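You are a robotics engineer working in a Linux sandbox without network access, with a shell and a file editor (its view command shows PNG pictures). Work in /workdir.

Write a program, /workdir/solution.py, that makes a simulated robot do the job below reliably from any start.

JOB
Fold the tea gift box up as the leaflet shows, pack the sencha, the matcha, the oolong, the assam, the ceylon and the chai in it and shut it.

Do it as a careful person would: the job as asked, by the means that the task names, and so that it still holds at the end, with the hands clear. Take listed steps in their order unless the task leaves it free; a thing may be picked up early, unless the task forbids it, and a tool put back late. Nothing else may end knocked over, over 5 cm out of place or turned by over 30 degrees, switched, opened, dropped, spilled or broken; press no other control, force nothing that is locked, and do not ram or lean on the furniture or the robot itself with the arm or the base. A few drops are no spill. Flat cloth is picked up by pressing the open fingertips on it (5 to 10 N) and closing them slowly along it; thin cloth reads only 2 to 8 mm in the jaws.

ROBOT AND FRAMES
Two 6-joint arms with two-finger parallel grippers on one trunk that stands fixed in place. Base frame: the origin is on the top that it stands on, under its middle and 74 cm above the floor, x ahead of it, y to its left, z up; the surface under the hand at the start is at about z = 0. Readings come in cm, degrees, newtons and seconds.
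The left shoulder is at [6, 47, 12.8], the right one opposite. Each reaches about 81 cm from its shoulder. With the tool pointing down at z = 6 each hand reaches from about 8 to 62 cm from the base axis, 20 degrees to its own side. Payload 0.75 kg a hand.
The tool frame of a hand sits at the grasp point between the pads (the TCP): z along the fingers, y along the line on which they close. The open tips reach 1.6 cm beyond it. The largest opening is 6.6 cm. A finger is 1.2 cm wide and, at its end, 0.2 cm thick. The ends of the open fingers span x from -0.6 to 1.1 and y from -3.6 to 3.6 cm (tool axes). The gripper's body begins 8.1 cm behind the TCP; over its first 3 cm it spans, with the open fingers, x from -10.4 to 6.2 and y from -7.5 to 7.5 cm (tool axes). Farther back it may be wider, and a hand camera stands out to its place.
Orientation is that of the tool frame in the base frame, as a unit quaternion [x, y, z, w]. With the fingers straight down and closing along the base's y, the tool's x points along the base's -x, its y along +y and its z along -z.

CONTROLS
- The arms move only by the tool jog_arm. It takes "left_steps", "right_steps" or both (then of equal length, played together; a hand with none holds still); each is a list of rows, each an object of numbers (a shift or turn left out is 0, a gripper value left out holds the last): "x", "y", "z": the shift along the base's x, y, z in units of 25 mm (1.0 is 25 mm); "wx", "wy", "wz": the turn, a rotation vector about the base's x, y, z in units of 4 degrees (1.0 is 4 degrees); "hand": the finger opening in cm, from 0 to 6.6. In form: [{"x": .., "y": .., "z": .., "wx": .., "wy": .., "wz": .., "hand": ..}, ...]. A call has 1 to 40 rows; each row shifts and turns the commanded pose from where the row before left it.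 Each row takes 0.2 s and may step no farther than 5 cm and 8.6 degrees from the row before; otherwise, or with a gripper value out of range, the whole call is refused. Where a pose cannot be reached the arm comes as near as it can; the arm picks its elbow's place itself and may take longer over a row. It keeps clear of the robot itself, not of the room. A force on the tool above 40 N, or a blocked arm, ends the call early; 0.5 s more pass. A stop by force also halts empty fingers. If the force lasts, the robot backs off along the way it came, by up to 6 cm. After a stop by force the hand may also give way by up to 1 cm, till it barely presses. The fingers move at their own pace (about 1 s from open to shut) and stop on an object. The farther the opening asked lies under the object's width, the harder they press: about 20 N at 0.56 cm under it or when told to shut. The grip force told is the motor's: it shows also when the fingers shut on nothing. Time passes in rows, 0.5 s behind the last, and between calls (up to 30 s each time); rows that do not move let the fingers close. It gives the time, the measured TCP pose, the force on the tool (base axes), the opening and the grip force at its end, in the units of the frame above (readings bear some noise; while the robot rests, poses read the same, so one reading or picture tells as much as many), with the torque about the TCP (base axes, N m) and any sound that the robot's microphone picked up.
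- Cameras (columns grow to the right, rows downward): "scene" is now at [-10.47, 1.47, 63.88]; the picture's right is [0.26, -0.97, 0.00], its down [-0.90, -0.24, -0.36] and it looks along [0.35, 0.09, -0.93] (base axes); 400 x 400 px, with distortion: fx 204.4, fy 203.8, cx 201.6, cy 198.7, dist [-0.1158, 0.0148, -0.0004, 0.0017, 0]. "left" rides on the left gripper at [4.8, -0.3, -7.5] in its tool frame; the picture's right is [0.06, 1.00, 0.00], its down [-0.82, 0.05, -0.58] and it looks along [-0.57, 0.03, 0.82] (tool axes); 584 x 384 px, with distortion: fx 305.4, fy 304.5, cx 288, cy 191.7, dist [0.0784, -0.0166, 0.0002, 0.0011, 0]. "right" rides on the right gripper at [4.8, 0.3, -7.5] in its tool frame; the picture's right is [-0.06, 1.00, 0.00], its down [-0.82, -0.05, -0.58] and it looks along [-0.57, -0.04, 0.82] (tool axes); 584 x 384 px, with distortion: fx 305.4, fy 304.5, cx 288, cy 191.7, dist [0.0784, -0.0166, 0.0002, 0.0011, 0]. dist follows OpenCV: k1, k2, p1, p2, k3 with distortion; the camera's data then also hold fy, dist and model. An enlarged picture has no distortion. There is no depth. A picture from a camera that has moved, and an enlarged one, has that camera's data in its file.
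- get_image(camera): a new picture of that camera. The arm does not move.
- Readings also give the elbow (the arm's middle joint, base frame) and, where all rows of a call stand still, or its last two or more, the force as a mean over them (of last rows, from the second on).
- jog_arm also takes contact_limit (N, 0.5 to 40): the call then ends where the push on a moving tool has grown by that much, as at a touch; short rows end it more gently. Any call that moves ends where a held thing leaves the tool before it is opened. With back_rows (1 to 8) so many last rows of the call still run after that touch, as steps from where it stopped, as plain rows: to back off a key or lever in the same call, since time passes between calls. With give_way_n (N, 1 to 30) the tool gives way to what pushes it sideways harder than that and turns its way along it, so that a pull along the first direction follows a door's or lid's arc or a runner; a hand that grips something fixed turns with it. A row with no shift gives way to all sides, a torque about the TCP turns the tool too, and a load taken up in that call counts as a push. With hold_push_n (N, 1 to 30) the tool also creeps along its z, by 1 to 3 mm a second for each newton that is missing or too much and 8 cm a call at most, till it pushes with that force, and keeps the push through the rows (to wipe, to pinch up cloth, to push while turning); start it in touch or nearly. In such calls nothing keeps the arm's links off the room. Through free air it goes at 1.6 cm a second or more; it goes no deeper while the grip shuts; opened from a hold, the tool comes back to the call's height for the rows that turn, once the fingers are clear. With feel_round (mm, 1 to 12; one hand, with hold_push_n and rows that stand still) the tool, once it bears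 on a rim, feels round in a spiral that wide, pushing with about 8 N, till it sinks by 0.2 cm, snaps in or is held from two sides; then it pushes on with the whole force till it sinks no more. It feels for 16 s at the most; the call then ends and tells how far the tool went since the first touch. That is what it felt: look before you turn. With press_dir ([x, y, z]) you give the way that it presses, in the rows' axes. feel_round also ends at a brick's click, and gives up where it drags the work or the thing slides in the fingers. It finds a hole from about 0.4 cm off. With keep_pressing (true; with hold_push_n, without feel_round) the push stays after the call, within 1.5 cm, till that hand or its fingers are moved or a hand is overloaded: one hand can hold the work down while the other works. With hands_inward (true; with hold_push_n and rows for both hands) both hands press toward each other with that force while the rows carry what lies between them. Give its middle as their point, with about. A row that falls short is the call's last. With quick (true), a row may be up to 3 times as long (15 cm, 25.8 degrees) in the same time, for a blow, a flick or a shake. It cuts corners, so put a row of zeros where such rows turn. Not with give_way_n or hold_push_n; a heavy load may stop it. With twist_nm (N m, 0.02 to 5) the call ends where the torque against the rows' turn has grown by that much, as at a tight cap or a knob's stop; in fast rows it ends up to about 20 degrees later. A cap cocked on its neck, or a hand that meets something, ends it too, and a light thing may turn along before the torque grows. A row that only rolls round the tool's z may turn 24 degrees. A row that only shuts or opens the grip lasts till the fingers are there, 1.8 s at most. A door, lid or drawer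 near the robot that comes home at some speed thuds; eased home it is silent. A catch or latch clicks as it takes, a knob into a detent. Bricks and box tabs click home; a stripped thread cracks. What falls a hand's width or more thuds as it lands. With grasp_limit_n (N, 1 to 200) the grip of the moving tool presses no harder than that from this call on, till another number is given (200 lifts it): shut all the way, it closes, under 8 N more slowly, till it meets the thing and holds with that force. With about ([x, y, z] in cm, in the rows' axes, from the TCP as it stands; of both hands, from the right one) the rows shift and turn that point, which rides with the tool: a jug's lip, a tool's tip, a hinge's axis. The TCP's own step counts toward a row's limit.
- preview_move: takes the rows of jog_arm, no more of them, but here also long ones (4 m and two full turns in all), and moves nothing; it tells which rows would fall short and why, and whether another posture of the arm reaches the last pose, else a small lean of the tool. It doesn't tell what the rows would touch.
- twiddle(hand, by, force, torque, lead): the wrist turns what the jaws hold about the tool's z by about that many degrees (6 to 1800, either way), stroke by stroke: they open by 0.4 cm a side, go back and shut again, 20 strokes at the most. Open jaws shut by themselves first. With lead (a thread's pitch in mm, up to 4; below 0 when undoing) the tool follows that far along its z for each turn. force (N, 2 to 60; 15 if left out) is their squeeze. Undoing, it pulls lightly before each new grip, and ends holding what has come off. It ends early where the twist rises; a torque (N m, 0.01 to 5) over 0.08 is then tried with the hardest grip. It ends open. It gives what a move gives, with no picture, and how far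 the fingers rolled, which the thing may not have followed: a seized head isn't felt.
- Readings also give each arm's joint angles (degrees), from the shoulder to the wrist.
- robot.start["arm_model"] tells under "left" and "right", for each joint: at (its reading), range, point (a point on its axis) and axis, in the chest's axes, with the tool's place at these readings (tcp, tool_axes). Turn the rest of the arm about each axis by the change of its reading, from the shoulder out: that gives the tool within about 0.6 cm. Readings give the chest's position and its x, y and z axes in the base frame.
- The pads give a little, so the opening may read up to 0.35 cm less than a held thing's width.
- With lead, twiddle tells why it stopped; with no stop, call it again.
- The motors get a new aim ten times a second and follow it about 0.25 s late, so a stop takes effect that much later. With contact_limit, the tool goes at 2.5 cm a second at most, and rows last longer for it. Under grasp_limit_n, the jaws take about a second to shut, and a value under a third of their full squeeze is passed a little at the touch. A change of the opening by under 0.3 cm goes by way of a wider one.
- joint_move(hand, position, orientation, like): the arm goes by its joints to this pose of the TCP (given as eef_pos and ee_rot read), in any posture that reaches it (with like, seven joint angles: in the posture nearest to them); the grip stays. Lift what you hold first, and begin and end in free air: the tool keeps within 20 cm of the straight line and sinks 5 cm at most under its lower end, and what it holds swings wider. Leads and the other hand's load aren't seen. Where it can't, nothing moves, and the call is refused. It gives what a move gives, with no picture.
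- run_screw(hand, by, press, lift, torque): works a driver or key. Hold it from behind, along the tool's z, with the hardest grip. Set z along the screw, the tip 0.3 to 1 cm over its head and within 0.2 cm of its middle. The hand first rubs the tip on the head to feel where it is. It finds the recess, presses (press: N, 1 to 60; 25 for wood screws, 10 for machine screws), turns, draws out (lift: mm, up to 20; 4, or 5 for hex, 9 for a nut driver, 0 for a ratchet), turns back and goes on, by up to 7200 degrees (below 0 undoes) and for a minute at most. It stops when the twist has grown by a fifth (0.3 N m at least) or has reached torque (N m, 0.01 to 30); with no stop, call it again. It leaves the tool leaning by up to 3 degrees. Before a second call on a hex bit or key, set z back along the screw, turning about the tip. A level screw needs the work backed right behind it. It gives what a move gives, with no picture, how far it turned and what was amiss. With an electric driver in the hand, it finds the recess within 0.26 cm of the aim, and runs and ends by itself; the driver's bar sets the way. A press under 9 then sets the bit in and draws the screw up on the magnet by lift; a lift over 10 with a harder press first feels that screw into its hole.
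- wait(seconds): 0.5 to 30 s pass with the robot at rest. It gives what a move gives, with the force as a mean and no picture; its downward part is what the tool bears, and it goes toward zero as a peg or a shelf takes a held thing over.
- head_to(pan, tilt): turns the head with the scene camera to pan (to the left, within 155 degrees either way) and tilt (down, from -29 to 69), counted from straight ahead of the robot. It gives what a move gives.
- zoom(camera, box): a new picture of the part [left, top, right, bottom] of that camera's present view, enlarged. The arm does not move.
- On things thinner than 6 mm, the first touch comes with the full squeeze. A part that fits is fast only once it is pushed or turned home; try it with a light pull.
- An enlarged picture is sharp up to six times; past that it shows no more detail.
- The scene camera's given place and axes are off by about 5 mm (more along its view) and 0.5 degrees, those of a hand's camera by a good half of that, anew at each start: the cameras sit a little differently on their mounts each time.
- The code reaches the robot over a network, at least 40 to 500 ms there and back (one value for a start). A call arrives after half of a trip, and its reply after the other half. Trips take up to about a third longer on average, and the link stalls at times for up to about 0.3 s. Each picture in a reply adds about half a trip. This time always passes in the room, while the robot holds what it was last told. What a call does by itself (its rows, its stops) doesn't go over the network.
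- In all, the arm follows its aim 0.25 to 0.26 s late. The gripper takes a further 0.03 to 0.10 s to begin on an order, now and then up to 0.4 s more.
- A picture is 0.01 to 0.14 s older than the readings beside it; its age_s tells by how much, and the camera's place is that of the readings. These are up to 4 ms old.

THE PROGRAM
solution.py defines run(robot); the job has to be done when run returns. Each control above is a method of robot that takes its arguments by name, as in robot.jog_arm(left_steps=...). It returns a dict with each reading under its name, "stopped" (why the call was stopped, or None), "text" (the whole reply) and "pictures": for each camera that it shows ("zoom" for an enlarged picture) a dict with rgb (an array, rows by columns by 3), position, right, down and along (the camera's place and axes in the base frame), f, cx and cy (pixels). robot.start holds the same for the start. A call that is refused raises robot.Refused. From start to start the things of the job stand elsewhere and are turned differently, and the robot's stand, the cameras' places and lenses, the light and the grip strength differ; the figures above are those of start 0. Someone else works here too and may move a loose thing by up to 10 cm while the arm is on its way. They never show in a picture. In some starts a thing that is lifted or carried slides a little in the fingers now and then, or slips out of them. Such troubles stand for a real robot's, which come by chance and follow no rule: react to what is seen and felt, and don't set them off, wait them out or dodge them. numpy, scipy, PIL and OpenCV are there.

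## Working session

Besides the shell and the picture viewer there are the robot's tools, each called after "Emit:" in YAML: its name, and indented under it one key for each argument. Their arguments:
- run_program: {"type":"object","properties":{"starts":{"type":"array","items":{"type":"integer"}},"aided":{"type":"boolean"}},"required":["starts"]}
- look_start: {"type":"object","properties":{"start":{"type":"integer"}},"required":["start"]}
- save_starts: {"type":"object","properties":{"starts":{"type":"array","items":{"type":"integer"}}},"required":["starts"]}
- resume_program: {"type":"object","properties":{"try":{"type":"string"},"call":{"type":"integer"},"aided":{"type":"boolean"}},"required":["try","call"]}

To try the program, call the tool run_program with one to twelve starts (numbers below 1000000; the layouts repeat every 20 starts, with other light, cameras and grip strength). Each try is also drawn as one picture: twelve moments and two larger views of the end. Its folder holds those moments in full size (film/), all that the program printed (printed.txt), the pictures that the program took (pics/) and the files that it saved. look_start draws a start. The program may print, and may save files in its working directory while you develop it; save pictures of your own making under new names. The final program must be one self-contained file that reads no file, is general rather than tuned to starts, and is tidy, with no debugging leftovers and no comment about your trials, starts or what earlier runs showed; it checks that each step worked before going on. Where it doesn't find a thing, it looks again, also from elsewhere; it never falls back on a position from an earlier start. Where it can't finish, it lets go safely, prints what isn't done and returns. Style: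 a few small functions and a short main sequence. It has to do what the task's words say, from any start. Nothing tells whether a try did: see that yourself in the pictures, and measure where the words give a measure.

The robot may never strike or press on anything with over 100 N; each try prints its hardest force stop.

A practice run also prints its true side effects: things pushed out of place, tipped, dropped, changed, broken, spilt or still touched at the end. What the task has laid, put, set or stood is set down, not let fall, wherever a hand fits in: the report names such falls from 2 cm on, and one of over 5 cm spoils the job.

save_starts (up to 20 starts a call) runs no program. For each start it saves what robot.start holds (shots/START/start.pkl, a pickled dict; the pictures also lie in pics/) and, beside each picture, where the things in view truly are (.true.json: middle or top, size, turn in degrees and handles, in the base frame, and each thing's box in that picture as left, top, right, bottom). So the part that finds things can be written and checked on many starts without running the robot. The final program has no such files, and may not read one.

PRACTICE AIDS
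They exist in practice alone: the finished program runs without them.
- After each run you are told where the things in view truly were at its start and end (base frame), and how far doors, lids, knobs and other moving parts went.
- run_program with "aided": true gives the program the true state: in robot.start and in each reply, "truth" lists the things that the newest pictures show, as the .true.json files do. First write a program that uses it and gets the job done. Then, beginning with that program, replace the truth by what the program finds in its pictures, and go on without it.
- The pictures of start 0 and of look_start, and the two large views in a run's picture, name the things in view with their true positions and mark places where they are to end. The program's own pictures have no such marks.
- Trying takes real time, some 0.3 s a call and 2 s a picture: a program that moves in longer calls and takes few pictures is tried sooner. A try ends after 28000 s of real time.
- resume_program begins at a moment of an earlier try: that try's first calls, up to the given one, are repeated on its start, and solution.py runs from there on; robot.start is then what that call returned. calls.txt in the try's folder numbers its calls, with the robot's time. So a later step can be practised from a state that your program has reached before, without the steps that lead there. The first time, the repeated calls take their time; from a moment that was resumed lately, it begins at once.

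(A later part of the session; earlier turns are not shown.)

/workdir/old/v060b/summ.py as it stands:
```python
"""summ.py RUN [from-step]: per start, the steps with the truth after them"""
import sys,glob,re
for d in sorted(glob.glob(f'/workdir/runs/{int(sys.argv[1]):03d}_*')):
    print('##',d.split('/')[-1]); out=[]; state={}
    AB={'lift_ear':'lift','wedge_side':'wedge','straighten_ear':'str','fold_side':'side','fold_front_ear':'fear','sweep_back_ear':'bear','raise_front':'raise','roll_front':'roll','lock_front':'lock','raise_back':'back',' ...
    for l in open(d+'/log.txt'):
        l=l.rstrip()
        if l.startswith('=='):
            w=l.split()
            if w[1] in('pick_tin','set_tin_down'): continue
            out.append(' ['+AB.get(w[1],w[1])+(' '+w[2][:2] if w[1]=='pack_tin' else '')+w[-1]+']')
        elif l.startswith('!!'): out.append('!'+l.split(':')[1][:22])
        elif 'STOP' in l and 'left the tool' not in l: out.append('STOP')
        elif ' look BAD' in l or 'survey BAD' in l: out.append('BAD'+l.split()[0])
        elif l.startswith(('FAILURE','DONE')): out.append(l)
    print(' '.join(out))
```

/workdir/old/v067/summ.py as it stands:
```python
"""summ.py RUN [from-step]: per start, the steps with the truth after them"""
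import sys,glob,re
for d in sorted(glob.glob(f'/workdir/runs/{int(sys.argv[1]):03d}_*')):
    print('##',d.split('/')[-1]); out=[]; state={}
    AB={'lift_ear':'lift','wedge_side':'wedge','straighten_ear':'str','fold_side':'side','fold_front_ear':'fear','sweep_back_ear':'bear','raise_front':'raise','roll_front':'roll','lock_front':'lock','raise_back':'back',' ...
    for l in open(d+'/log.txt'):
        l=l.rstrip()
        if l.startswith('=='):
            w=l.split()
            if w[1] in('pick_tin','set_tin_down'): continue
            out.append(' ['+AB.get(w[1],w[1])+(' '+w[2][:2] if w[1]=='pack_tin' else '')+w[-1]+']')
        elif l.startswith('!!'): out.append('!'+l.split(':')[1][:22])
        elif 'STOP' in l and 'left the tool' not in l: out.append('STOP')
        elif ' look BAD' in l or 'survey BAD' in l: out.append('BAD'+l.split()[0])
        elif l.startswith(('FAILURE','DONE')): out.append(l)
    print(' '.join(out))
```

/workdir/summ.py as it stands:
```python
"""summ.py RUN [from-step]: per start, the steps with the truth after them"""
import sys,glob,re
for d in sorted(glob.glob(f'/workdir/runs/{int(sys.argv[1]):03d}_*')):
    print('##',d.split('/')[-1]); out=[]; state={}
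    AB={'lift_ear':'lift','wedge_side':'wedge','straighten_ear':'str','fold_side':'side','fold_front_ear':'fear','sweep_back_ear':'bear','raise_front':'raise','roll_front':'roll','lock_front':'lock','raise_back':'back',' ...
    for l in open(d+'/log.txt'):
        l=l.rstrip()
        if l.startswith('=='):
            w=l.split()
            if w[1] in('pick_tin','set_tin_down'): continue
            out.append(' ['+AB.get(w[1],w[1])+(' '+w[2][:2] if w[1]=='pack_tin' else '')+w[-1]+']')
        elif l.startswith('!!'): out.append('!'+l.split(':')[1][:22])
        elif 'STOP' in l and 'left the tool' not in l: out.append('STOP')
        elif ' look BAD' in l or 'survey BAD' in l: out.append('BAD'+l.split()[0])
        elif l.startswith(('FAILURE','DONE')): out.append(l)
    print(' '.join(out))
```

Emit:
run_program:
  starts: [15,13,3,5,7,8,10,12]
  aided: true

```text
start 15: the program ran to its end; ended at 746 s after 340 calls; force stops 0; side effects: none; picture: runs/068_start15/film.png
truly, at the start (base frame, cm): tea gift box middle [16.7, 6.9, 0.2], turned -81.0 degrees; sencha middle [6.7, 29.8, 1.0], turned -87.0 degrees; tea gift box inside top [16.9, 7.0, 0.3], turned -81.0 degrees; matcha middle [3.1, -14.5, 1.0], turned -75.0 degrees; oolong middle [12.9, 30.8, 1.0], turned -99.0 degrees; assam middle [14.2, -16.1, 1.0], turned -87.0 degrees; ceylon middle [23.2, 27.3, 1.0], turned -66.0 degrees; chai middle [23.3, -11.9, 1.0], turned -90.0 degrees; tea gift box left lid wing middle [32.6, 19.0, 0.2], turned to 0.0 degrees (shut 90.0, open 0.0); orange t-shirt middle [41.0, 52.3, 2.2], its own corners (two of the hem, then the upper outer ends) [[38.7, 57.3, 0.3], [41.6, 51.9, 0.2], [34.8, 49.1, 0.1], [52.5, 56.7, 0.2]], the middle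 of its top edge [44.5, 47.8, 0.2], 22% lying open; tea gift box left back ear middle [23.8, 18.6, 0.2], turned to 0.0 degrees (shut 90.0, open 0.0); box leaflet middle [52.5, 12.7, 13.4], turned -81.0 degrees; tea gift box lid middle [33.9, 9.7, 0.2], turned to 0.0 degrees (shut 90.0, open 0.0); tea gift box lid flap middle [41.7, 11.0, 0.2], turned to -0.1 degrees (shut 90.0, open 0.0); tea gift box left side middle [15.1, 17.2, 0.2], turned to -0.0 degrees (shut 90.0, open 0.0); tea gift box back wall middle [25.6, 8.4, 0.2], turned to 0.0 degrees (shut 90.0, open 0.0)
truly, at the end (base frame, cm): tea gift box middle [12.3, 10.0, 0.2], turned -106.0 degrees; matcha middle [7.4, 6.6, 1.3], turned -87.0 degrees; ceylon middle [8.6, 10.9, 1.3], turned -79.0 degrees; tea gift box left lid wing middle [14.7, 17.1, 4.0], turned to 96.5 degrees (shut 90.0, open 0.0); tea gift box left side middle [14.6, 17.9, 2.4], turned to 88.9 degrees (shut 90.0, open 0.0); tea gift box left back ear middle [20.0, 13.7, 2.4], turned to 89.3 degrees (shut 90.0, open 0.0); orange t-shirt middle [41.0, 52.3, 2.2], its own corners (two of the hem, then the upper outer ends) [[38.7, 57.3, 0.3], [41.6, 51.9, 0.2], [34.8, 49.1, 0.1], [52.5, 56.7, 0.2]], the middle of its top edge [44.5, 47.8, 0.2], 22% lying open; tea gift box lid middle [13.1, 9.8, 5.6], turned to 84.8 degrees (shut 90.0, open 0.0); tea gift box back wall middle [18.9, 8.1, 2.4], turned to 86.4 degrees (shut 90.0, open 0.0); tea gift box right back ear middle [16.9, 2.9, 2.3], turned to 89.5 degrees (shut 90.0, open 0.0); tea gift box lid flap middle [7.1, 11.5, 4.7], turned to 91.5 degrees (shut 90.0, open 0.0); tea gift box wall top middle [6.2, 11.8, 4.7], turned to 85.3 degrees (shut 90.0, open 0.0); tea gift box inner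 wall middle [6.6, 11.7, 2.5], turned to 93.8 degrees (shut 90.0, open 0.0); tea gift box front wall middle [5.9, 11.9, 2.4], turned to 89.4 degrees (shut 90.0, open 0.0); tea gift box right lid wing middle [10.5, 2.7, 4.0], turned to 97.1 degrees (shut 90.0, open 0.0); tea gift box right side middle [10.1, 2.3, 2.4], turned to 91.6 degrees (shut 90.0, open 0.0)
truly, parts that move: tea gift box left lid wing turns from 90 (shut) to 0 (open) degrees: 0 at the start, 0 to 172 on the way, 96.5 at the end; tea gift box left back ear turns from 90 (shut) to 0 (open) degrees: 0 at the start, -26.9 to 94.2 on the way, 89.3 at the end; tea gift box lid turns from 90 (shut) to 0 (open) degrees: 0 at the start, -23.5 to 87.8 on the way, 84.8 at the end; tea gift box lid flap turns from 90 (shut) to 0 (open) degrees: -0.1 at the start, -0.1 to 134.9 on the way, 91.5 at the end; tea gift box left side turns from 90 (shut) to 0 (open) degrees: -0 at the start, -0 to 145.9 on the way, 88.9 at the end; tea gift box back wall turns from 90 (shut) to 0 (open) degrees: 0 at the start, -2 to 90.6 on the way, 86.4 at the end; tea gift box right side turns from 90 (shut) to 0 (open) degrees: -0 at the start, -0 to 140.2 on the way, 91.6 at the end; tea gift box right front ear turns from 90 (shut) to 0 (open) degrees: -0 at the start, -11.9 to 104 on the way, 89.6 at the end

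start 13: the program ran to its end; ended at 697 s after 304 calls; force stops 0; side effects: none; picture: runs/068_start13/film.png
truly, at the start (base frame, cm): tea gift box middle [16.5, 4.8, 0.2], turned -97.0 degrees; sencha middle [5.3, 27.3, 1.0], turned -110.0 degrees; tea gift box inside top [16.6, 4.8, 0.3], turned -97.0 degrees; matcha middle [2.6, -10.8, 1.0], turned -93.0 degrees; oolong middle [12.5, 29.1, 1.0], turned -69.0 degrees; assam middle [10.7, -16.1, 1.0], turned -100.0 degrees; ceylon middle [19.4, 29.3, 1.0], turned -93.0 degrees; chai middle [24.0, -14.8, 1.0], turned -103.0 degrees; tea gift box back wall middle [25.3, 3.8, 0.2], turned to 0.0 degrees (shut 90.0, open 0.0); tea gift box lid middle [33.7, 2.7, 0.2], turned to 0.0 degrees (shut 90.0, open 0.0); tea gift box right lid wing middle [32.8, -6.6, 0.2], turned to 0.0 degrees (shut 90.0, open 0.0); tea gift box right back ear middle [24.0, -6.6, 0.2], turned to 0.0 degrees (shut 90.0, open 0.0); tea gift box lid flap middle [41.5, 1.8, 0.2], turned to -0.1 degrees (shut 90.0, open 0.0); tea gift box left lid wing middle [35.1, 12.0, 0.2], turned to 0.0 degrees (shut 90.0, open 0.0); tea gift box right side middle [15.2, -5.5, 0.2], turned to -0.0 degrees (shut 90.0, open 0.0); tea gift box left back ear middle [26.5, 14.1, 0.2], turned to 0.0 degrees (shut 90.0, open 0.0)
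truly, at the end (base frame, cm): tea gift box middle [14.1, 9.0, 0.2], turned -101.0 degrees; tea gift box inside top [14.3, 8.9, 0.3], turned -101.0 degrees; oolong middle [17.5, 12.9, 1.3], turned -61.0 degrees; assam middle [15.7, 4.4, 1.3], turned -105.0 degrees; ceylon middle [12.1, 9.6, 1.3], turned -100.0 degrees; tea gift box left side middle [15.8, 17.0, 2.4], turned to 89.6 degrees (shut 90.0, open 0.0); tea gift box left lid wing middle [16.1, 16.4, 2.8], turned to 92.0 degrees (shut 90.0, open 0.0); orange t-shirt middle [41.0, 52.3, 2.2], its own corners (two of the hem, then the upper outer ends) [[38.7, 57.3, 0.3], [41.6, 51.9, 0.2], [34.8, 49.1, 0.1], [52.5, 56.7, 0.2]], the middle of its top edge [44.5, 47.8, 0.2], 22% lying open; tea gift box right back ear middle [19.2, 2.2, 2.4], turned to 89.8 degrees (shut 90.0, open 0.0); tea gift box lid middle [14.8, 8.8, 4.5], turned to 93.9 degrees (shut 90.0, open 0.0); tea gift box back wall middle [20.8, 7.6, 2.4], turned to 87.3 degrees (shut 90.0, open 0.0); tea gift box right side middle [12.5, 1.0, 2.4], turned to 89.6 degrees (shut 90.0, open 0.0); tea gift box right lid wing middle [13.1, 1.4, 2.8], turned to 93.1 degrees (shut 90.0, open 0.0); tea gift box wall top middle [7.9, 10.2, 4.7], turned to 87.1 degrees (shut 90.0, open 0.0); tea gift box lid flap middle [8.7, 10.1, 2.6], turned to 85.7 degrees (shut 90.0, open 0.0); tea gift box inner wall middle [8.3, 10.1, 2.5], turned to 92.0 degrees (shut 90.0, open 0.0)
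truly, parts that move: tea gift box back wall turns from 90 (shut) to 0 (open) degrees: 0 at the start, -2 to 90.6 on the way, 87.3 at the end; tea gift box lid turns from 90 (shut) to 0 (open) degrees: 0 at the start, -2 to 94.1 on the way, 93.9 at the end; tea gift box right lid wing turns from 90 (shut) to 0 (open) degrees: 0 at the start, 0 to 172 on the way, 93.1 at the end; tea gift box right back ear turns from 90 (shut) to 0 (open) degrees: 0 at the start, -22.1 to 94.6 on the way, 89.8 at the end; tea gift box lid flap turns from 90 (shut) to 0 (open) degrees: -0.1 at the start, -0.1 to 131 on the way, 85.7 at the end; tea gift box left lid wing turns from 90 (shut) to 0 (open) degrees: 0 at the start, 0 to 164.6 on the way, 92 at the end; tea gift box right side turns from 90 (shut) to 0 (open) degrees: -0 at the start, -0 to 144.2 on the way, 89.6 at the end; tea gift box left back ear turns from 90 (shut) to 0 (open) degrees: 0 at the start, -32.7 to 94.5 on the way, 90 at the end

start 3: the program ran to its end; ended at 713 s after 354 calls; force stops 3, the hardest at 52 N; side effects: none; picture: runs/068_start3/film.png
truly, at the start (base frame, cm): tea gift box middle [16.7, 10.5, 0.2], turned -98.0 degrees; sencha middle [2.3, 25.8, 1.0], turned -123.0 degrees; tea gift box inside top [16.9, 10.5, 0.3], turned -98.0 degrees; matcha middle [7.5, -11.5, 1.0], turned -82.0 degrees; oolong middle [14.7, 29.8, 1.0], turned -76.0 degrees; assam middle [13.6, -12.5, 1.0], turned -77.0 degrees; ceylon middle [22.4, 29.1, 1.0], turned -108.0 degrees; chai middle [23.2, -11.6, 1.0], turned -100.0 degrees; orange t-shirt middle [41.0, 52.3, 2.2], its own corners (two of the hem, then the upper outer ends) [[38.7, 57.3, 0.3], [41.6, 51.9, 0.2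], [34.8, 49.1, 0.1], [52.5, 56.7, 0.2]], the middle of its top edge [44.5, 47.8, 0.2], 22% lying open; tea gift box left back ear middle [27.0, 19.6, 0.2], turned to 0.0 degrees (shut 90.0, open 0.0); tea gift box left side middle [18.2, 20.8, 0.2], turned to -0.0 degrees (shut 90.0, open 0.0); tea gift box left lid wing middle [35.5, 17.3, 0.2], turned to 0.0 degrees (shut 90.0, open 0.0); tea gift box left front ear middle [9.1, 22.1, 0.2], turned to -0.0 degrees (shut 90.0, open 0.0); tea gift box back wall middle [25.5, 9.3, 0.2], turned to 0.0 degrees (shut 90.0, open 0.0); tea gift box lid middle [33.9, 8.1, 0.2], turned to 0.0 degrees (shut 90.0, open 0.0); teal shorts middle [16.4, 70.5, 1.8], its own corners (two of the hem, then the upper outer ends) [[10.8, 71.4, 0.1], [20.5, 72.1, 0.1], [27.8, 71.3, 0.2], [20.8, 67.9, 0.1]], the middle of its top edge [28.2, 65.2, 0.6], 41% lying open
truly, at the end (base frame, cm): tea gift box middle [14.0, 7.9, 0.2], turned -114.0 degrees; sencha middle [13.4, 13.1, 1.3], turned -128.0 degrees; tea gift box inside top [14.1, 7.8, 0.3], turned -114.0 degrees; matcha middle [9.5, 4.7, 1.3], turned -103.0 degrees; oolong middle [17.5, 12.9, 1.3], turned -92.0 degrees; assam middle [12.6, 2.3, 1.3], turned -97.0 degrees; ceylon middle [12.2, 8.7, 1.3], turned -125.0 degrees; chai middle [16.4, 6.4, 1.3], turned -120.0 degrees; tea gift box left lid wing middle [24.3, 11.8, 9.7], turned to 87.1 degrees (shut 90.0, open 0.0); tea gift box left side middle [17.3, 15.3, 2.4], turned to 89.0 degrees (shut 90.0, open 0.0); tea gift box right lid wing middle [17.9, -2.4, 9.7], turned to 87.1 degrees (shut 90.0, open 0.0); tea gift box left back ear middle [22.1, 10.4, 2.4], turned to 88.6 degrees (shut 90.0, open 0.0); orange t-shirt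 middle [41.0, 52.3, 2.2], its own corners (two of the hem, then the upper outer ends) [[38.7, 57.3, 0.3], [41.6, 51.9, 0.2], [34.8, 49.1, 0.1], [52.5, 56.7, 0.2]], the middle of its top edge [44.5, 47.8, 0.2], 22% lying open; tea gift box right back ear middle [17.5, 0.1, 2.4], turned to 88.6 degrees (shut 90.0, open 0.0); tea gift box lid flap middle [20.7, 4.8, 16.2], turned to 72.1 degrees (shut 90.0, open 0.0); tea gift box lid middle [22.6, 4.0, 9.6], turned to 46.7 degrees (shut 90.0, open 0.0)
truly, parts that move: tea gift box left back ear turns from 90 (shut) to 0 (open) degrees: 0 at the start, -32.7 to 94 on the way, 88.6 at the end; tea gift box left side turns from 90 (shut) to 0 (open) degrees: -0 at the start, -0 to 147.3 on the way, 89 at the end; tea gift box left lid wing turns from 90 (shut) to 0 (open) degrees: 0 at the start, 0 to 170.8 on the way, 87.1 at the end; tea gift box left front ear turns from 90 (shut) to 0 (open) degrees: -0 at the start, -30 to 115.2 on the way, 89.6 at the end; tea gift box back wall turns from 90 (shut) to 0 (open) degrees: 0 at the start, -2.3 to 85.9 on the way, 48.4 at the end; tea gift box lid turns from 90 (shut) to 0 (open) degrees: 0 at the start, -1 to 81.2 on the way, 46.7 at the end; tea gift box right side turns from 90 (shut) to 0 (open) degrees: -0 at the start, -0 to 143.9 on the way, 89 at the end; tea gift box right front ear turns from 90 (shut) to 0 (open) degrees: -0 at the start, -21.4 to 115.8 on the way, 89.6 at the end

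start 5: the program ran to its end; ended at 587 s after 296 calls; force stops 0; side effects: none; picture: runs/068_start5/film.png
truly, at the start (base frame, cm): tea gift box middle [16.5, 7.5, 0.2], turned -92.0 degrees; sencha middle [4.4, 29.5, 1.0], turned -81.0 degrees; tea gift box inside top [16.7, 7.5, 0.3], turned -92.0 degrees; matcha middle [6.1, -16.0, 1.0], turned -83.0 degrees; oolong middle [11.8, 29.3, 1.0], turned -83.0 degrees; assam middle [13.6, -16.3, 1.0], turned -69.0 degrees; ceylon middle [22.0, 29.3, 1.0], turned -86.0 degrees; chai middle [24.0, -9.5, 1.0], turned -85.0 degrees; orange t-shirt middle [41.0, 52.3, 2.2], its own corners (two of the hem, then the upper outer ends) [[38.7, 57.3, 0.3], [41.6, 51.9, 0.2], [34.8, 49.1, 0.1], [52.5, 56.7, 0.2]], the middle of its top edge [44.5, 47.8, 0.2], 22% lying open; teal shorts middle [16.4, 70.5, 1.8], its own corners (two of the hem, then the upper outer ends) [[10.8, 71.4, 0.1], [20.5, 72.1, 0.1], [27.8, 71.3, 0.2], [20.8, 67.9, 0.1]], the middle of its top edge [28.2, 65.2, 0.6], 41% lying open; tea gift box left back ear middle [25.7, 17.5, 0.2], turned to 0.0 degrees (shut 90.0, open 0.0); tea gift box left lid wing middle [34.4, 16.2, 0.2], turned to 0.0 degrees (shut 90.0, open 0.0); tea gift box left side middle [16.9, 17.9, 0.2], turned to -0.0 degrees (shut 90.0, open 0.0); tea gift box left front ear middle [7.7, 18.2, 0.2], turned to -0.0 degrees (shut 90.0, open 0.0)
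truly, at the end (base frame, cm): tea gift box middle [13.9, 9.3, 0.2], turned -97.0 degrees; tea gift box inside top [14.1, 9.3, 0.3], turned -97.0 degrees; ceylon middle [11.7, 9.8, 1.3], turned -88.0 degrees; tea gift box left side middle [14.9, 17.4, 2.4], turned to 89.5 degrees (shut 90.0, open 0.0); tea gift box left lid wing middle [15.3, 16.7, 3.0], turned to 95.9 degrees (shut 90.0, open 0.0); orange t-shirt middle [41.0, 52.3, 2.2], its own corners (two of the hem, then the upper outer ends) [[38.7, 57.3, 0.3], [41.6, 51.9, 0.2], [34.8, 49.1, 0.1], [52.5, 56.7, 0.2]], the middle of its top edge [44.5, 47.8, 0.2], 22% lying open; tea gift box back wall middle [20.6, 8.5, 2.4], turned to 87.3 degrees (shut 90.0, open 0.0); tea gift box lid middle [14.6, 9.2, 4.6], turned to 93.0 degrees (shut 90.0, open 0.0); tea gift box right back ear middle [19.5, 2.9, 2.4], turned to 89.9 degrees (shut 90.0, open 0.0); tea gift box right side middle [12.9, 1.2, 2.4], turned to 89.5 degrees (shut 90.0, open 0.0); tea gift box right lid wing middle [13.4, 1.7, 3.0], turned to 93.2 degrees (shut 90.0, open 0.0); tea gift box wall top middle [7.6, 10.1, 4.7], turned to 85.8 degrees (shut 90.0, open 0.0); tea gift box lid flap middle [8.4, 10.0, 2.8], turned to 86.6 degrees (shut 90.0, open 0.0); tea gift box inner wall middle [8.0, 10.0, 2.5], turned to 93.3 degrees (shut 90.0, open 0.0); tea gift box front wall middle [7.3, 10.1, 2.4], turned to 89.4 degrees (shut 90.0, open 0.0); teal shorts middle [16.4, 70.5, 1.8], its own corners (two of the hem, then the upper outer ends) [[10.8, 71.4, 0.1], [20.5, 72.1, 0.1], [27.8, 71.3, 0.2], [20.8, 67.9, 0.1]], the middle of its top edge [28.2, 65.2, 0.6], 41% lying open
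truly, parts that move: tea gift box left back ear turns from 90 (shut) to 0 (open) degrees: 0 at the start, -38 to 133 on the way, 89.7 at the end; tea gift box left lid wing turns from 90 (shut) to 0 (open) degrees: 0 at the start, 0 to 172 on the way, 95.9 at the end; tea gift box left side turns from 90 (shut) to 0 (open) degrees: -0 at the start, -0 to 147.6 on the way, 89.5 at the end; tea gift box left front ear turns from 90 (shut) to 0 (open) degrees: -0 at the start, -31.4 to 115.5 on the way, 89.6 at the end; tea gift box right side turns from 90 (shut) to 0 (open) degrees: -0 at the start, -0 to 142.2 on the way, 89.5 at the end; tea gift box right front ear turns from 90 (shut) to 0 (open) degrees: -0 at the start, -16.7 to 104.1 on the way, 89.6 at the end; tea gift box right back ear turns from 90 (shut) to 0 (open) degrees: 0 at the start, -16.7 to 94.8 on the way, 89.9 at the end; tea gift box front wall turns from 90 (shut) to 0 (open) degrees: -0 at the start, -0 to 90.5 on the way, 89.4 at the end

start 7: the program ran to its end; ended at 712 s after 344 calls; force stops 0; side effects: none; picture: runs/068_start7/film.png
truly, at the start (base frame, cm): tea gift box middle [16.6, 5.7, 0.2], turned -84.0 degrees; sencha middle [3.4, 27.6, 1.0], turned -98.0 degrees; tea gift box inside top [16.8, 5.7, 0.3], turned -84.0 degrees; matcha middle [5.9, -13.3, 1.0], turned -79.0 degrees; oolong middle [10.5, 30.5, 1.0], turned -99.0 degrees; assam middle [14.9, -16.3, 1.0], turned -77.0 degrees; ceylon middle [24.3, 29.9, 1.0], turned -110.0 degrees; chai middle [23.1, -14.2, 1.0], turned -89.0 degrees; tea gift box left lid wing middle [33.1, 16.9, 0.2], turned to 0.0 degrees (shut 90.0, open 0.0); tea gift box left back ear middle [24.3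, 17.0, 0.2], turned to 0.0 degrees (shut 90.0, open 0.0); tea gift box left side middle [15.5, 16.0, 0.2], turned to -0.0 degrees (shut 90.0, open 0.0); box leaflet middle [52.6, 9.5, 13.4], turned -84.0 degrees; tea gift box lid middle [33.9, 7.5, 0.2], turned to 0.0 degrees (shut 90.0, open 0.0); tea gift box back wall middle [25.5, 6.6, 0.2], turned to 0.0 degrees (shut 90.0, open 0.0); orange t-shirt middle [41.0, 52.3, 2.2], its own corners (two of the hem, then the upper outer ends) [[38.7, 57.3, 0.3], [41.6, 51.9, 0.2], [34.8, 49.1, 0.1], [52.5, 56.7, 0.2]], the middle of its top edge [44.5, 47.8, 0.2], 22% lying open; tea gift box lid flap middle [41.8, 8.3, 0.2], turned to -0.1 degrees (shut 90.0, open 0.0)
truly, at the end (base frame, cm): tea gift box middle [13.5, 11.3, 0.2], turned -84.0 degrees; sencha middle [11.0, 15.5, 1.3], turned -66.0 degrees; tea gift box inside top [13.7, 11.3, 0.3], turned -84.0 degrees; matcha middle [11.5, 6.6, 1.3], turned -68.0 degrees; oolong middle [15.3, 16.1, 1.3], turned -87.0 degrees; assam middle [16.4, 7.3, 1.3], turned -66.0 degrees; ceylon middle [11.1, 11.2, 1.3], turned -103.0 degrees; chai middle [15.8, 11.5, 1.3], turned -79.0 degrees; tea gift box left lid wing middle [29.8, 20.5, 3.6], turned to 96.8 degrees (shut 90.0, open 0.0); tea gift box left back ear middle [19.7, 17.6, 2.4], turned to 77.9 degrees (shut 90.0, open 0.0); tea gift box left side middle [12.7, 19.4, 2.4], turned to 89.0 degrees (shut 90.0, open 0.0); tea gift box lid middle [30.6, 13.0, 1.9], turned to -1.5 degrees (shut 90.0, open 0.0); tea gift box lid flap middle [36.8, 13.7, 4.6], turned to 75.3 degrees (shut 90.0, open 0.0); tea gift box back wall middle [22.3, 12.2, 0.6], turned to 10.2 degrees (shut 90.0, open 0.0); orange t-shirt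 middle [41.0, 52.3, 2.2], its own corners (two of the hem, then the upper outer ends) [[38.7, 57.3, 0.3], [41.6, 51.9, 0.2], [34.8, 49.1, 0.1], [52.5, 56.7, 0.2]], the middle of its top edge [44.5, 47.8, 0.2], 22% lying open; tea gift box right back ear middle [20.2, 6.3, 2.4], turned to 93.2 degrees (shut 90.0, open 0.0)
truly, parts that move: tea gift box left lid wing turns from 90 (shut) to 0 (open) degrees: 0 at the start, 0 to 172 on the way, 96.8 at the end; tea gift box left back ear turns from 90 (shut) to 0 (open) degrees: 0 at the start, -32 to 93.9 on the way, 77.9 at the end; tea gift box left side turns from 90 (shut) to 0 (open) degrees: -0 at the start, -0 to 147.6 on the way, 89 at the end; tea gift box lid turns from 90 (shut) to 0 (open) degrees: 0 at the start, -2.4 to 9 on the way, -1.5 at the end; tea gift box back wall turns from 90 (shut) to 0 (open) degrees: 0 at the start, -2 to 38.3 on the way, 10.2 at the end; tea gift box lid flap turns from 90 (shut) to 0 (open) degrees: -0.1 at the start, -0.1 to 136 on the way, 75.3 at the end; tea gift box right side turns from 90 (shut) to 0 (open) degrees: -0 at the start, -0 to 141.9 on the way, 88.9 at the end; tea gift box right front ear turns from 90 (shut) to 0 (open) degrees: -0 at the start, -15.9 to 104.4 on the way, 89.6 at the end

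start 8: the program ran to its end; ended at 675 s after 297 calls; force stops 0; side effects: none; picture: runs/068_start8/film.png
truly, at the start (base frame, cm): tea gift box middle [17.1, 5.5, 0.2], turned -86.0 degrees; sencha middle [2.6, 26.2, 1.0], turned -108.0 degrees; tea gift box inside top [17.2, 5.5, 0.3], turned -86.0 degrees; matcha middle [3.7, -11.7, 1.0], turned -113.0 degrees; oolong middle [10.8, 28.7, 1.0], turned -96.0 degrees; assam middle [14.5, -12.0, 1.0], turned -71.0 degrees; ceylon middle [19.0, 29.8, 1.0], turned -54.0 degrees; chai middle [21.1, -15.9, 1.0], turned -88.0 degrees; orange t-shirt middle [41.0, 52.3, 2.2], its own corners (two of the hem, then the upper outer ends) [[38.7, 57.3, 0.3], [41.6, 51.9, 0.2], [34.8, 49.1, 0.1], [52.5, 56.7, 0.2]], the middle of its top edge [44.5, 47.8, 0.2], 22% lying open; tea gift box left back ear middle [25.1, 16.5, 0.2], turned to 0.0 degrees (shut 90.0, open 0.0); tea gift box left lid wing middle [33.9, 16.2, 0.2], turned to 0.0 degrees (shut 90.0, open 0.0); tea gift box left side middle [16.3, 15.9, 0.2], turned to -0.0 degrees (shut 90.0, open 0.0); tea gift box left front ear middle [7.1, 15.2, 0.2], turned to -0.0 degrees (shut 90.0, open 0.0); tea gift box lid middle [34.3, 6.8, 0.2], turned to 0.0 degrees (shut 90.0, open 0.0); tea gift box back wall middle [26.0, 6.2, 0.2], turned to 0.0 degrees (shut 90.0, open 0.0); box leaflet middle [53.1, 8.2, 13.4], turned -86.0 degrees
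truly, at the end (base frame, cm): tea gift box middle [14.1, 10.3, 0.2], turned -96.0 degrees; oolong middle [16.9, 14.7, 1.3], turned -97.0 degrees; assam middle [16.1, 5.7, 1.3], turned -72.0 degrees; ceylon middle [12.0, 10.9, 1.3], turned -53.0 degrees; tea gift box left lid wing middle [15.3, 17.8, 3.7], turned to 94.2 degrees (shut 90.0, open 0.0); tea gift box left side middle [15.0, 18.4, 2.4], turned to 89.3 degrees (shut 90.0, open 0.0); tea gift box left back ear middle [21.0, 15.2, 2.4], turned to 89.3 degrees (shut 90.0, open 0.0); orange t-shirt middle [41.0, 52.3, 2.2], its own corners (two of the hem, then the upper outer ends) [[38.7, 57.3, 0.3], [41.6, 51.9, 0.2], [34.8, 49.1, 0.1], [52.5, 56.7, 0.2]], the middle of its top edge [44.5, 47.8, 0.2], 22% lying open; tea gift box lid middle [14.9, 10.2, 5.3], turned to 87.0 degrees (shut 90.0, open 0.0); tea gift box back wall middle [20.9, 9.6, 2.4], turned to 86.6 degrees (shut 90.0, open 0.0); tea gift box lid flap middle [8.7, 10.9, 4.2], turned to 90.6 degrees (shut 90.0, open 0.0); tea gift box wall top middle [7.8, 11.0, 4.7], turned to 86.7 degrees (shut 90.0, open 0.0); tea gift box inner wall middle [8.2, 10.9, 2.5], turned to 92.4 degrees (shut 90.0, open 0.0); tea gift box front wall middle [7.5, 11.0, 2.4], turned to 89.3 degrees (shut 90.0, open 0.0); tea gift box right back ear middle [19.8, 4.0, 2.4], turned to 89.3 degrees (shut 90.0, open 0.0); tea gift box right lid wing middle [13.7, 2.7, 3.7], turned to 93.1 degrees (shut 90.0, open 0.0)
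truly, parts that move: tea gift box left back ear turns from 90 (shut) to 0 (open) degrees: 0 at the start, -36.9 to 93.5 on the way, 89.3 at the end; tea gift box left lid wing turns from 90 (shut) to 0 (open) degrees: 0 at the start, 0 to 167.4 on the way, 94.2 at the end; tea gift box left side turns from 90 (shut) to 0 (open) degrees: -0 at the start, -0 to 148.5 on the way, 89.3 at the end; tea gift box left front ear turns from 90 (shut) to 0 (open) degrees: -0 at the start, -35.1 to 115 on the way, 89.6 at the end; tea gift box lid turns from 90 (shut) to 0 (open) degrees: 0 at the start, -0.6 to 91.4 on the way, 87 at the end; tea gift box back wall turns from 90 (shut) to 0 (open) degrees: 0 at the start, -2.7 to 90.5 on the way, 86.6 at the end; tea gift box right side turns from 90 (shut) to 0 (open) degrees: -0 at the start, -0 to 143.2 on the way, 89 at the end; tea gift box right front ear turns from 90 (shut) to 0 (open) degrees: -0 at the start, -19.4 to 115.7 on the way, 89.6 at the end

start 10: the program ran to its end; ended at 587 s after 284 calls; force stops 0; side effects: none; picture: runs/068_start10/film.png
truly, at the start (base frame, cm): tea gift box middle [16.5, 8.0, 0.2], turned -90.0 degrees; sencha middle [5.9, 25.7, 1.0], turned -73.0 degrees; tea gift box inside top [16.7, 8.0, 0.3], turned -90.0 degrees; matcha middle [2.5, -12.1, 1.0], turned -83.0 degrees; oolong middle [15.5, 25.8, 1.0], turned -90.0 degrees; assam middle [12.7, -16.4, 1.0], turned -68.0 degrees; ceylon middle [23.2, 29.3, 1.0], turned -72.0 degrees; chai middle [19.8, -10.7, 1.0], turned -57.0 degrees; orange t-shirt middle [41.0, 52.3, 2.2], its own corners (two of the hem, then the upper outer ends) [[38.7, 57.3, 0.3], [41.6, 51.9, 0.2], [34.8, 49.1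, 0.1], [52.5, 56.7, 0.2]], the middle of its top edge [44.5, 47.8, 0.2], 22% lying open; tea gift box left lid wing middle [34.1, 17.4, 0.2], turned to 0.0 degrees (shut 90.0, open 0.0); tea gift box left back ear middle [25.4, 18.4, 0.2], turned to 0.0 degrees (shut 90.0, open 0.0); teal shorts middle [16.4, 70.5, 1.8], its own corners (two of the hem, then the upper outer ends) [[10.8, 71.4, 0.1], [20.5, 72.1, 0.1], [27.8, 71.3, 0.2], [20.8, 67.9, 0.1]], the middle of its top edge [28.2, 65.2, 0.6], 41% lying open; tea gift box left side middle [16.5, 18.4, 0.2], turned to -0.0 degrees (shut 90.0, open 0.0)
truly, at the end (base frame, cm): tea gift box middle [13.3, 9.7, 0.2], turned -98.0 degrees; tea gift box inside top [13.5, 9.7, 0.3], turned -98.0 degrees; ceylon middle [11.0, 10.2, 1.3], turned -72.0 degrees; tea gift box left side middle [14.4, 17.8, 2.4], turned to 89.4 degrees (shut 90.0, open 0.0); tea gift box left lid wing middle [14.8, 17.1, 3.0], turned to 94.4 degrees (shut 90.0, open 0.0); orange t-shirt middle [41.0, 52.3, 2.2], its own corners (two of the hem, then the upper outer ends) [[38.7, 57.3, 0.3], [41.6, 51.9, 0.2], [34.8, 49.1, 0.1], [52.5, 56.7, 0.2]], the middle of its top edge [44.5, 47.8, 0.2], 22% lying open; tea gift box back wall middle [20.0, 8.8, 2.4], turned to 87.2 degrees (shut 90.0, open 0.0); tea gift box lid middle [14.0, 9.6, 4.6], turned to 93.0 degrees (shut 90.0, open 0.0); tea gift box right back ear middle [18.8, 3.2, 2.4], turned to 89.3 degrees (shut 90.0, open 0.0); tea gift box wall top middle [7.0, 10.6, 4.7], turned to 87.1 degrees (shut 90.0, open 0.0); tea gift box lid flap middle [7.8, 10.5, 2.8], turned to 86.6 degrees (shut 90.0, open 0.0); tea gift box right side middle [12.1, 1.6, 2.4], turned to 89.4 degrees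 (shut 90.0, open 0.0); tea gift box right lid wing middle [12.7, 2.2, 3.0], turned to 95.7 degrees (shut 90.0, open 0.0); tea gift box inner wall middle [7.4, 10.6, 2.5], turned to 92.0 degrees (shut 90.0, open 0.0); tea gift box front wall middle [6.7, 10.7, 2.4], turned to 89.3 degrees (shut 90.0, open 0.0); teal shorts middle [16.4, 70.5, 1.8], its own corners (two of the hem, then the upper outer ends) [[10.8, 71.4, 0.1], [20.5, 72.1, 0.1], [27.8, 71.3, 0.2], [20.8, 67.9, 0.1]], the middle of its top edge [28.2, 65.2, 0.6], 41% lying open
truly, parts that move: tea gift box left lid wing turns from 90 (shut) to 0 (open) degrees: 0 at the start, 0 to 168.8 on the way, 94.4 at the end; tea gift box left back ear turns from 90 (shut) to 0 (open) degrees: 0 at the start, -27.9 to 94.5 on the way, 89.3 at the end; tea gift box left side turns from 90 (shut) to 0 (open) degrees: -0 at the start, -0 to 146.5 on the way, 89.4 at the end; tea gift box right side turns from 90 (shut) to 0 (open) degrees: -0 at the start, -0 to 141.8 on the way, 89.4 at the end; tea gift box left front ear turns from 90 (shut) to 0 (open) degrees: -0 at the start, -27.9 to 114.7 on the way, 89.6 at the end; tea gift box right front ear turns from 90 (shut) to 0 (open) degrees: -0 at the start, -15.7 to 104.3 on the way, 89.6 at the end; tea gift box right back ear turns from 90 (shut) to 0 (open) degrees: 0 at the start, -15.7 to 94.9 on the way, 89.3 at the end; tea gift box front wall turns from 90 (shut) to 0 (open) degrees: -0 at the start, -0 to 90.5 on the way, 89.3 at the end

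start 12: the program ran to its end; ended at 668 s after 332 calls; force stops 0; side effects: none; picture: runs/068_start12/film.png
truly, at the start (base frame, cm): tea gift box middle [16.9, 8.3, 0.2], turned -96.0 degrees; sencha middle [6.3, 29.7, 1.0], turned -136.0 degrees; tea gift box inside top [17.0, 8.3, 0.3], turned -96.0 degrees; matcha middle [6.0, -10.7, 1.0], turned -81.0 degrees; oolong middle [14.6, 30.6, 1.0], turned -64.0 degrees; assam middle [14.5, -9.8, 1.0], turned -93.0 degrees; ceylon middle [20.7, 26.6, 1.0], turned -86.0 degrees; chai middle [22.0, -12.4, 1.0], turned -82.0 degrees; tea gift box right back ear middle [24.5, -3.0, 0.2], turned to 0.0 degrees (shut 90.0, open 0.0); tea gift box right lid wing middle [33.3, -3.0, 0.2], turned to 0.0 degrees (shut 90.0, open 0.0); tea gift box back wall middle [25.7, 7.3, 0.2], turned to 0.0 degrees (shut 90.0, open 0.0); tea gift box lid middle [34.1, 6.4, 0.2], turned to 0.0 degrees (shut 90.0, open 0.0); tea gift box right side middle [15.7, -2.0, 0.2], turned to -0.0 degrees (shut 90.0, open 0.0); tea gift box lid flap middle [42.0, 5.5, 0.2], turned to -0.1 degrees (shut 90.0, open 0.0); box leaflet middle [52.8, 4.2, 13.4], turned -96.0 degrees; tea gift box left lid wing middle [35.4, 15.6, 0.2], turned to 0.0 degrees (shut 90.0, open 0.0)
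truly, at the end (base frame, cm): tea gift box middle [10.7, 9.1, 0.2], turned -122.0 degrees; sencha middle [11.3, 14.0, 1.3], turned -145.0 degrees; tea gift box inside top [10.8, 9.0, 0.3], turned -122.0 degrees; matcha middle [6.0, 6.5, 1.3], turned -142.0 degrees; oolong middle [14.8, 12.3, 1.3], turned -90.0 degrees; assam middle [9.0, 3.2, 1.3], turned -117.0 degrees; ceylon middle [8.8, 10.5, 1.3], turned -114.0 degrees; chai middle [12.7, 7.3, 1.3], turned -108.0 degrees; tea gift box right lid wing middle [16.5, -4.0, 8.6], turned to 84.6 degrees (shut 90.0, open 0.0); tea gift box left side middle [15.1, 16.0, 2.4], turned to 89.1 degrees (shut 90.0, open 0.0); tea gift box lid flap middle [23.0, 1.3, 14.4], turned to 75.0 degrees (shut 90.0, open 0.0); tea gift box left lid wing middle [24.9, 9.2, 8.6], turned to 88.5 degrees (shut 90.0, open 0.0); orange t-shirt middle [41.0, 52.4, 2.2], its own corners (two of the hem, then the upper outer ends) [[38.6, 57.4, 0.3], [41.6, 51.9, 0.2], [34.8, 49.1, 0.1], [52.5, 56.7, 0.2]], the middle of its top edge [44.5, 47.8, 0.2], 22% lying open; tea gift box lid middle [21.9, 1.9, 7.7], turned to 38.9 degrees (shut 90.0, open 0.0); tea gift box left back ear middle [18.9, 10.6, 2.4], turned to 93.8 degrees (shut 90.0, open 0.0); tea gift box right back ear middle [12.9, 1.0, 2.4], turned to 91.0 degrees (shut 90.0, open 0.0)
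truly, parts that move: tea gift box right back ear turns from 90 (shut) to 0 (open) degrees: 0 at the start, -18.5 to 126.8 on the way, 91 at the end; tea gift box right lid wing turns from 90 (shut) to 0 (open) degrees: 0 at the start, 0 to 172 on the way, 84.6 at the end; tea gift box back wall turns from 90 (shut) to 0 (open) degrees: 0 at the start, -2.9 to 68.6 on the way, 45.9 at the end; tea gift box lid turns from 90 (shut) to 0 (open) degrees: 0 at the start, -0.6 to 63.5 on the way, 38.9 at the end; tea gift box right side turns from 90 (shut) to 0 (open) degrees: -0 at the start, -0 to 142.9 on the way, 89 at the end; tea gift box lid flap turns from 90 (shut) to 0 (open) degrees: -0.1 at the start, -0.1 to 135.7 on the way, 75 at the end; tea gift box left lid wing turns from 90 (shut) to 0 (open) degrees: 0 at the start, 0 to 171.5 on the way, 88.5 at the end; tea gift box left side turns from 90 (shut) to 0 (open) degrees: -0 at the start, -0 to 148.1 on the way, 89.1 at the end
```

```bash
cd /workdir; python3 summ.py 68 | cut -c1-700; grep -h "look BAD" runs/068*/log.txt | cut -c1-230 | head -50
```

```text
## 068_start10
 [wedge#11]  [lift#11]  [str#25]  [side#29]  [seesaw#36]  [side#48]  [fear#58]  [fear#67]  [raise#76]  [roll#89]  [lock#97]  [bear#110]  [bear#116]  [back#123]  [flap#135]  [wing#145]  [wing#153]  [tin se#166]  [tin ma#180]  [tin oo#195]  [tin as#210]  [tin ce#225]  [tin ch#240]  [shut#255] DONE
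## 068_start12
 [wedge#11]  [lift#11]  [lift#18]  [str#31]  [side#35]  [seesaw#44]  [side#56]  [fear#66]  [fear#75]  [raise#84]  [roll#96]  [lock#103]  [bear#116]  [bear#120]  [bear#126]  [back#132]  [flap#144]  [wing#153]  [wing#161]  [tin se#173] ! a move was stopped  [back_off#177] ! a move was stopped  [back_off#189]  [tin ma#212]  [tin oo#231]  [tin as#246]  [tin ce#259]  [tin ch#272]  [shut#287] ! the lid catches on a   [back_off#296] BAD#302  [shut#302] ! the lid catches on a   [back_off#311] BAD#317  [shut#317] ! the lid catches on a   [back_off#326] FAILURE the lid panel won't fold
## 068_start13
 [wedge#11]  [lift#11]  [lift#18] BAD#25 BAD#31  [str#31]  [side#35]  [seesaw#42]  [side#54]  [fear#64]  [fear#73]  [raise#82]  [roll#94]  [lock#101]  [bear#114]  [bear#120]  [back#126]  [flap#138]  [wing#147]  [wing#156]  [tin se#168]  [tin ma#183]  [tin oo#198]  [tin as#215]  [tin ce#230]  [tin ch#245]  [shut#260] ! the lid catches on a   [back_off#269] BAD#275  [shut#275] DONE
## 068_start15
 [wedge#11]  [lift#11]  [lift#18]  [lift#25] ! the left back ear pan  [back_off#32]  [wedge#38]  [lift#38]  [str#51]  [side#55]  [seesaw#64]  [side#76]  [fear#87]  [fear#96]  [raise#105]  [roll#119]  [lock#126]  [bear#137]  [bear#141]  [back#146]  [flap#158]  [wing#167]  [wing#175]  [tin se#186]  [tin ma#201]  [tin oo#214]  [tin as#229] ! the tin is gone  [back_off#232]  [tin ce#253]  [tin ch#268]  [shut#283] ! the lid catches on a   [back_off#290] BAD#296  [shut#296] ! the lid catches on a   [back_off#303] BAD#311  [shut#311] DONE
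## 068_start3
 [wedge#11]  [lift#11]  [lift#19]  [str#32]  [side#36]  [seesaw#44]  [side#56]  [fear#66]  [fear#75]  [raise#84]  [roll#99]  [lock#106]  [bear#119]  [bear#125]  [back#132]  [flap#144]  [wing#153]  [wing#160]  [tin se#170]  [tin ma#185]  [tin oo#200]  [tin as#215]  [tin ce#230]  [tin ch#245]  [shut#260] STOP ! a move was stopped  [back_off#285] BAD#291  [shut#291] STOP ! a move was stopped  [back_off#317]  [shut#323] STOP ! a move was stopped  [back_off#348] FAILURE the lid panel won't fold
## 068_start5
 [wedge#11]  [lift#11]  [lift#19] BAD#26  [str#32]  [str#36]  [side#40]  [seesaw#49]  [side#61]  [fear#71]  [fear#80]  [raise#89]  [roll#104]  [lock#111]  [bear#124]  [bear#130]  [back#136]  [flap#148]  [wing#157]  [wing#166]  [tin se#176]  [tin ma#191]  [tin oo#206]  [tin as#221]  [tin ce#236]  [tin ch#251]  [shut#266] DONE
## 068_start7
 [wedge#11]  [lift#11]  [lift#18]  [lift#25]  [str#38]  [side#42]  [seesaw#51]  [side#63]  [fear#73]  [fear#82]  [raise#91]  [roll#104]  [lock#112]  [bear#125]  [bear#131]  [back#138]  [flap#150]  [wing#159]  [wing#166]  [tin se#177]  [tin ma#190]  [tin oo#205]  [tin as#220]  [tin ce#235]  [tin ch#248]  [shut#263]  [shut#292]  [shut#320] FAILURE the lid panel won't fold
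## 068_start8
 [wedge#11]  [lift#11]  [lift#18]  [lift#25] BAD#32 BAD#38  [str#38]  [side#42]  [seesaw#51]  [side#63]  [fear#73]  [fear#82]  [raise#91]  [roll#103]  [lock#111]  [bear#124]  [bear#130]  [back#136]  [flap#148]  [wing#157]  [wing#166]  [tin se#178]  [tin ma#193]  [tin oo#208]  [tin as#221]  [tin ce#236]  [tin ch#251]  [shut#266] DONE
#302 look BAD q0.64  | off x=0.1 yaw=1 lid=10 | unseen back=15
#317 look BAD q0.62  | off yaw=1 lid=10 | unseen back=19
#25 look BAD q0.64  | off LBE=-10 | unseen 
#31 look BAD q0.66  | off LBE=-16 LS=-1 | unseen 
#275 look BAD q0.58  | off x=0.2 yaw=1 lid=23 | unseen back=30
#296 look BAD q0.50  | off y=0.3 yaw=-1 lid=23 back=-20 | unseen 
#311 look BAD q0.56  | off lid=18 | unseen back=35
#291 look BAD q0.62  | off x=0.1 lid=17 | unseen back=31
#26 look BAD q0.65  | off yaw=1 LBE=-16 | unseen 
#32 look BAD q0.68  | off LBE=-13 | unseen 
#38 look BAD q0.70  | off yaw=-1 LBE=-13 LS=-2 | unseen 
```

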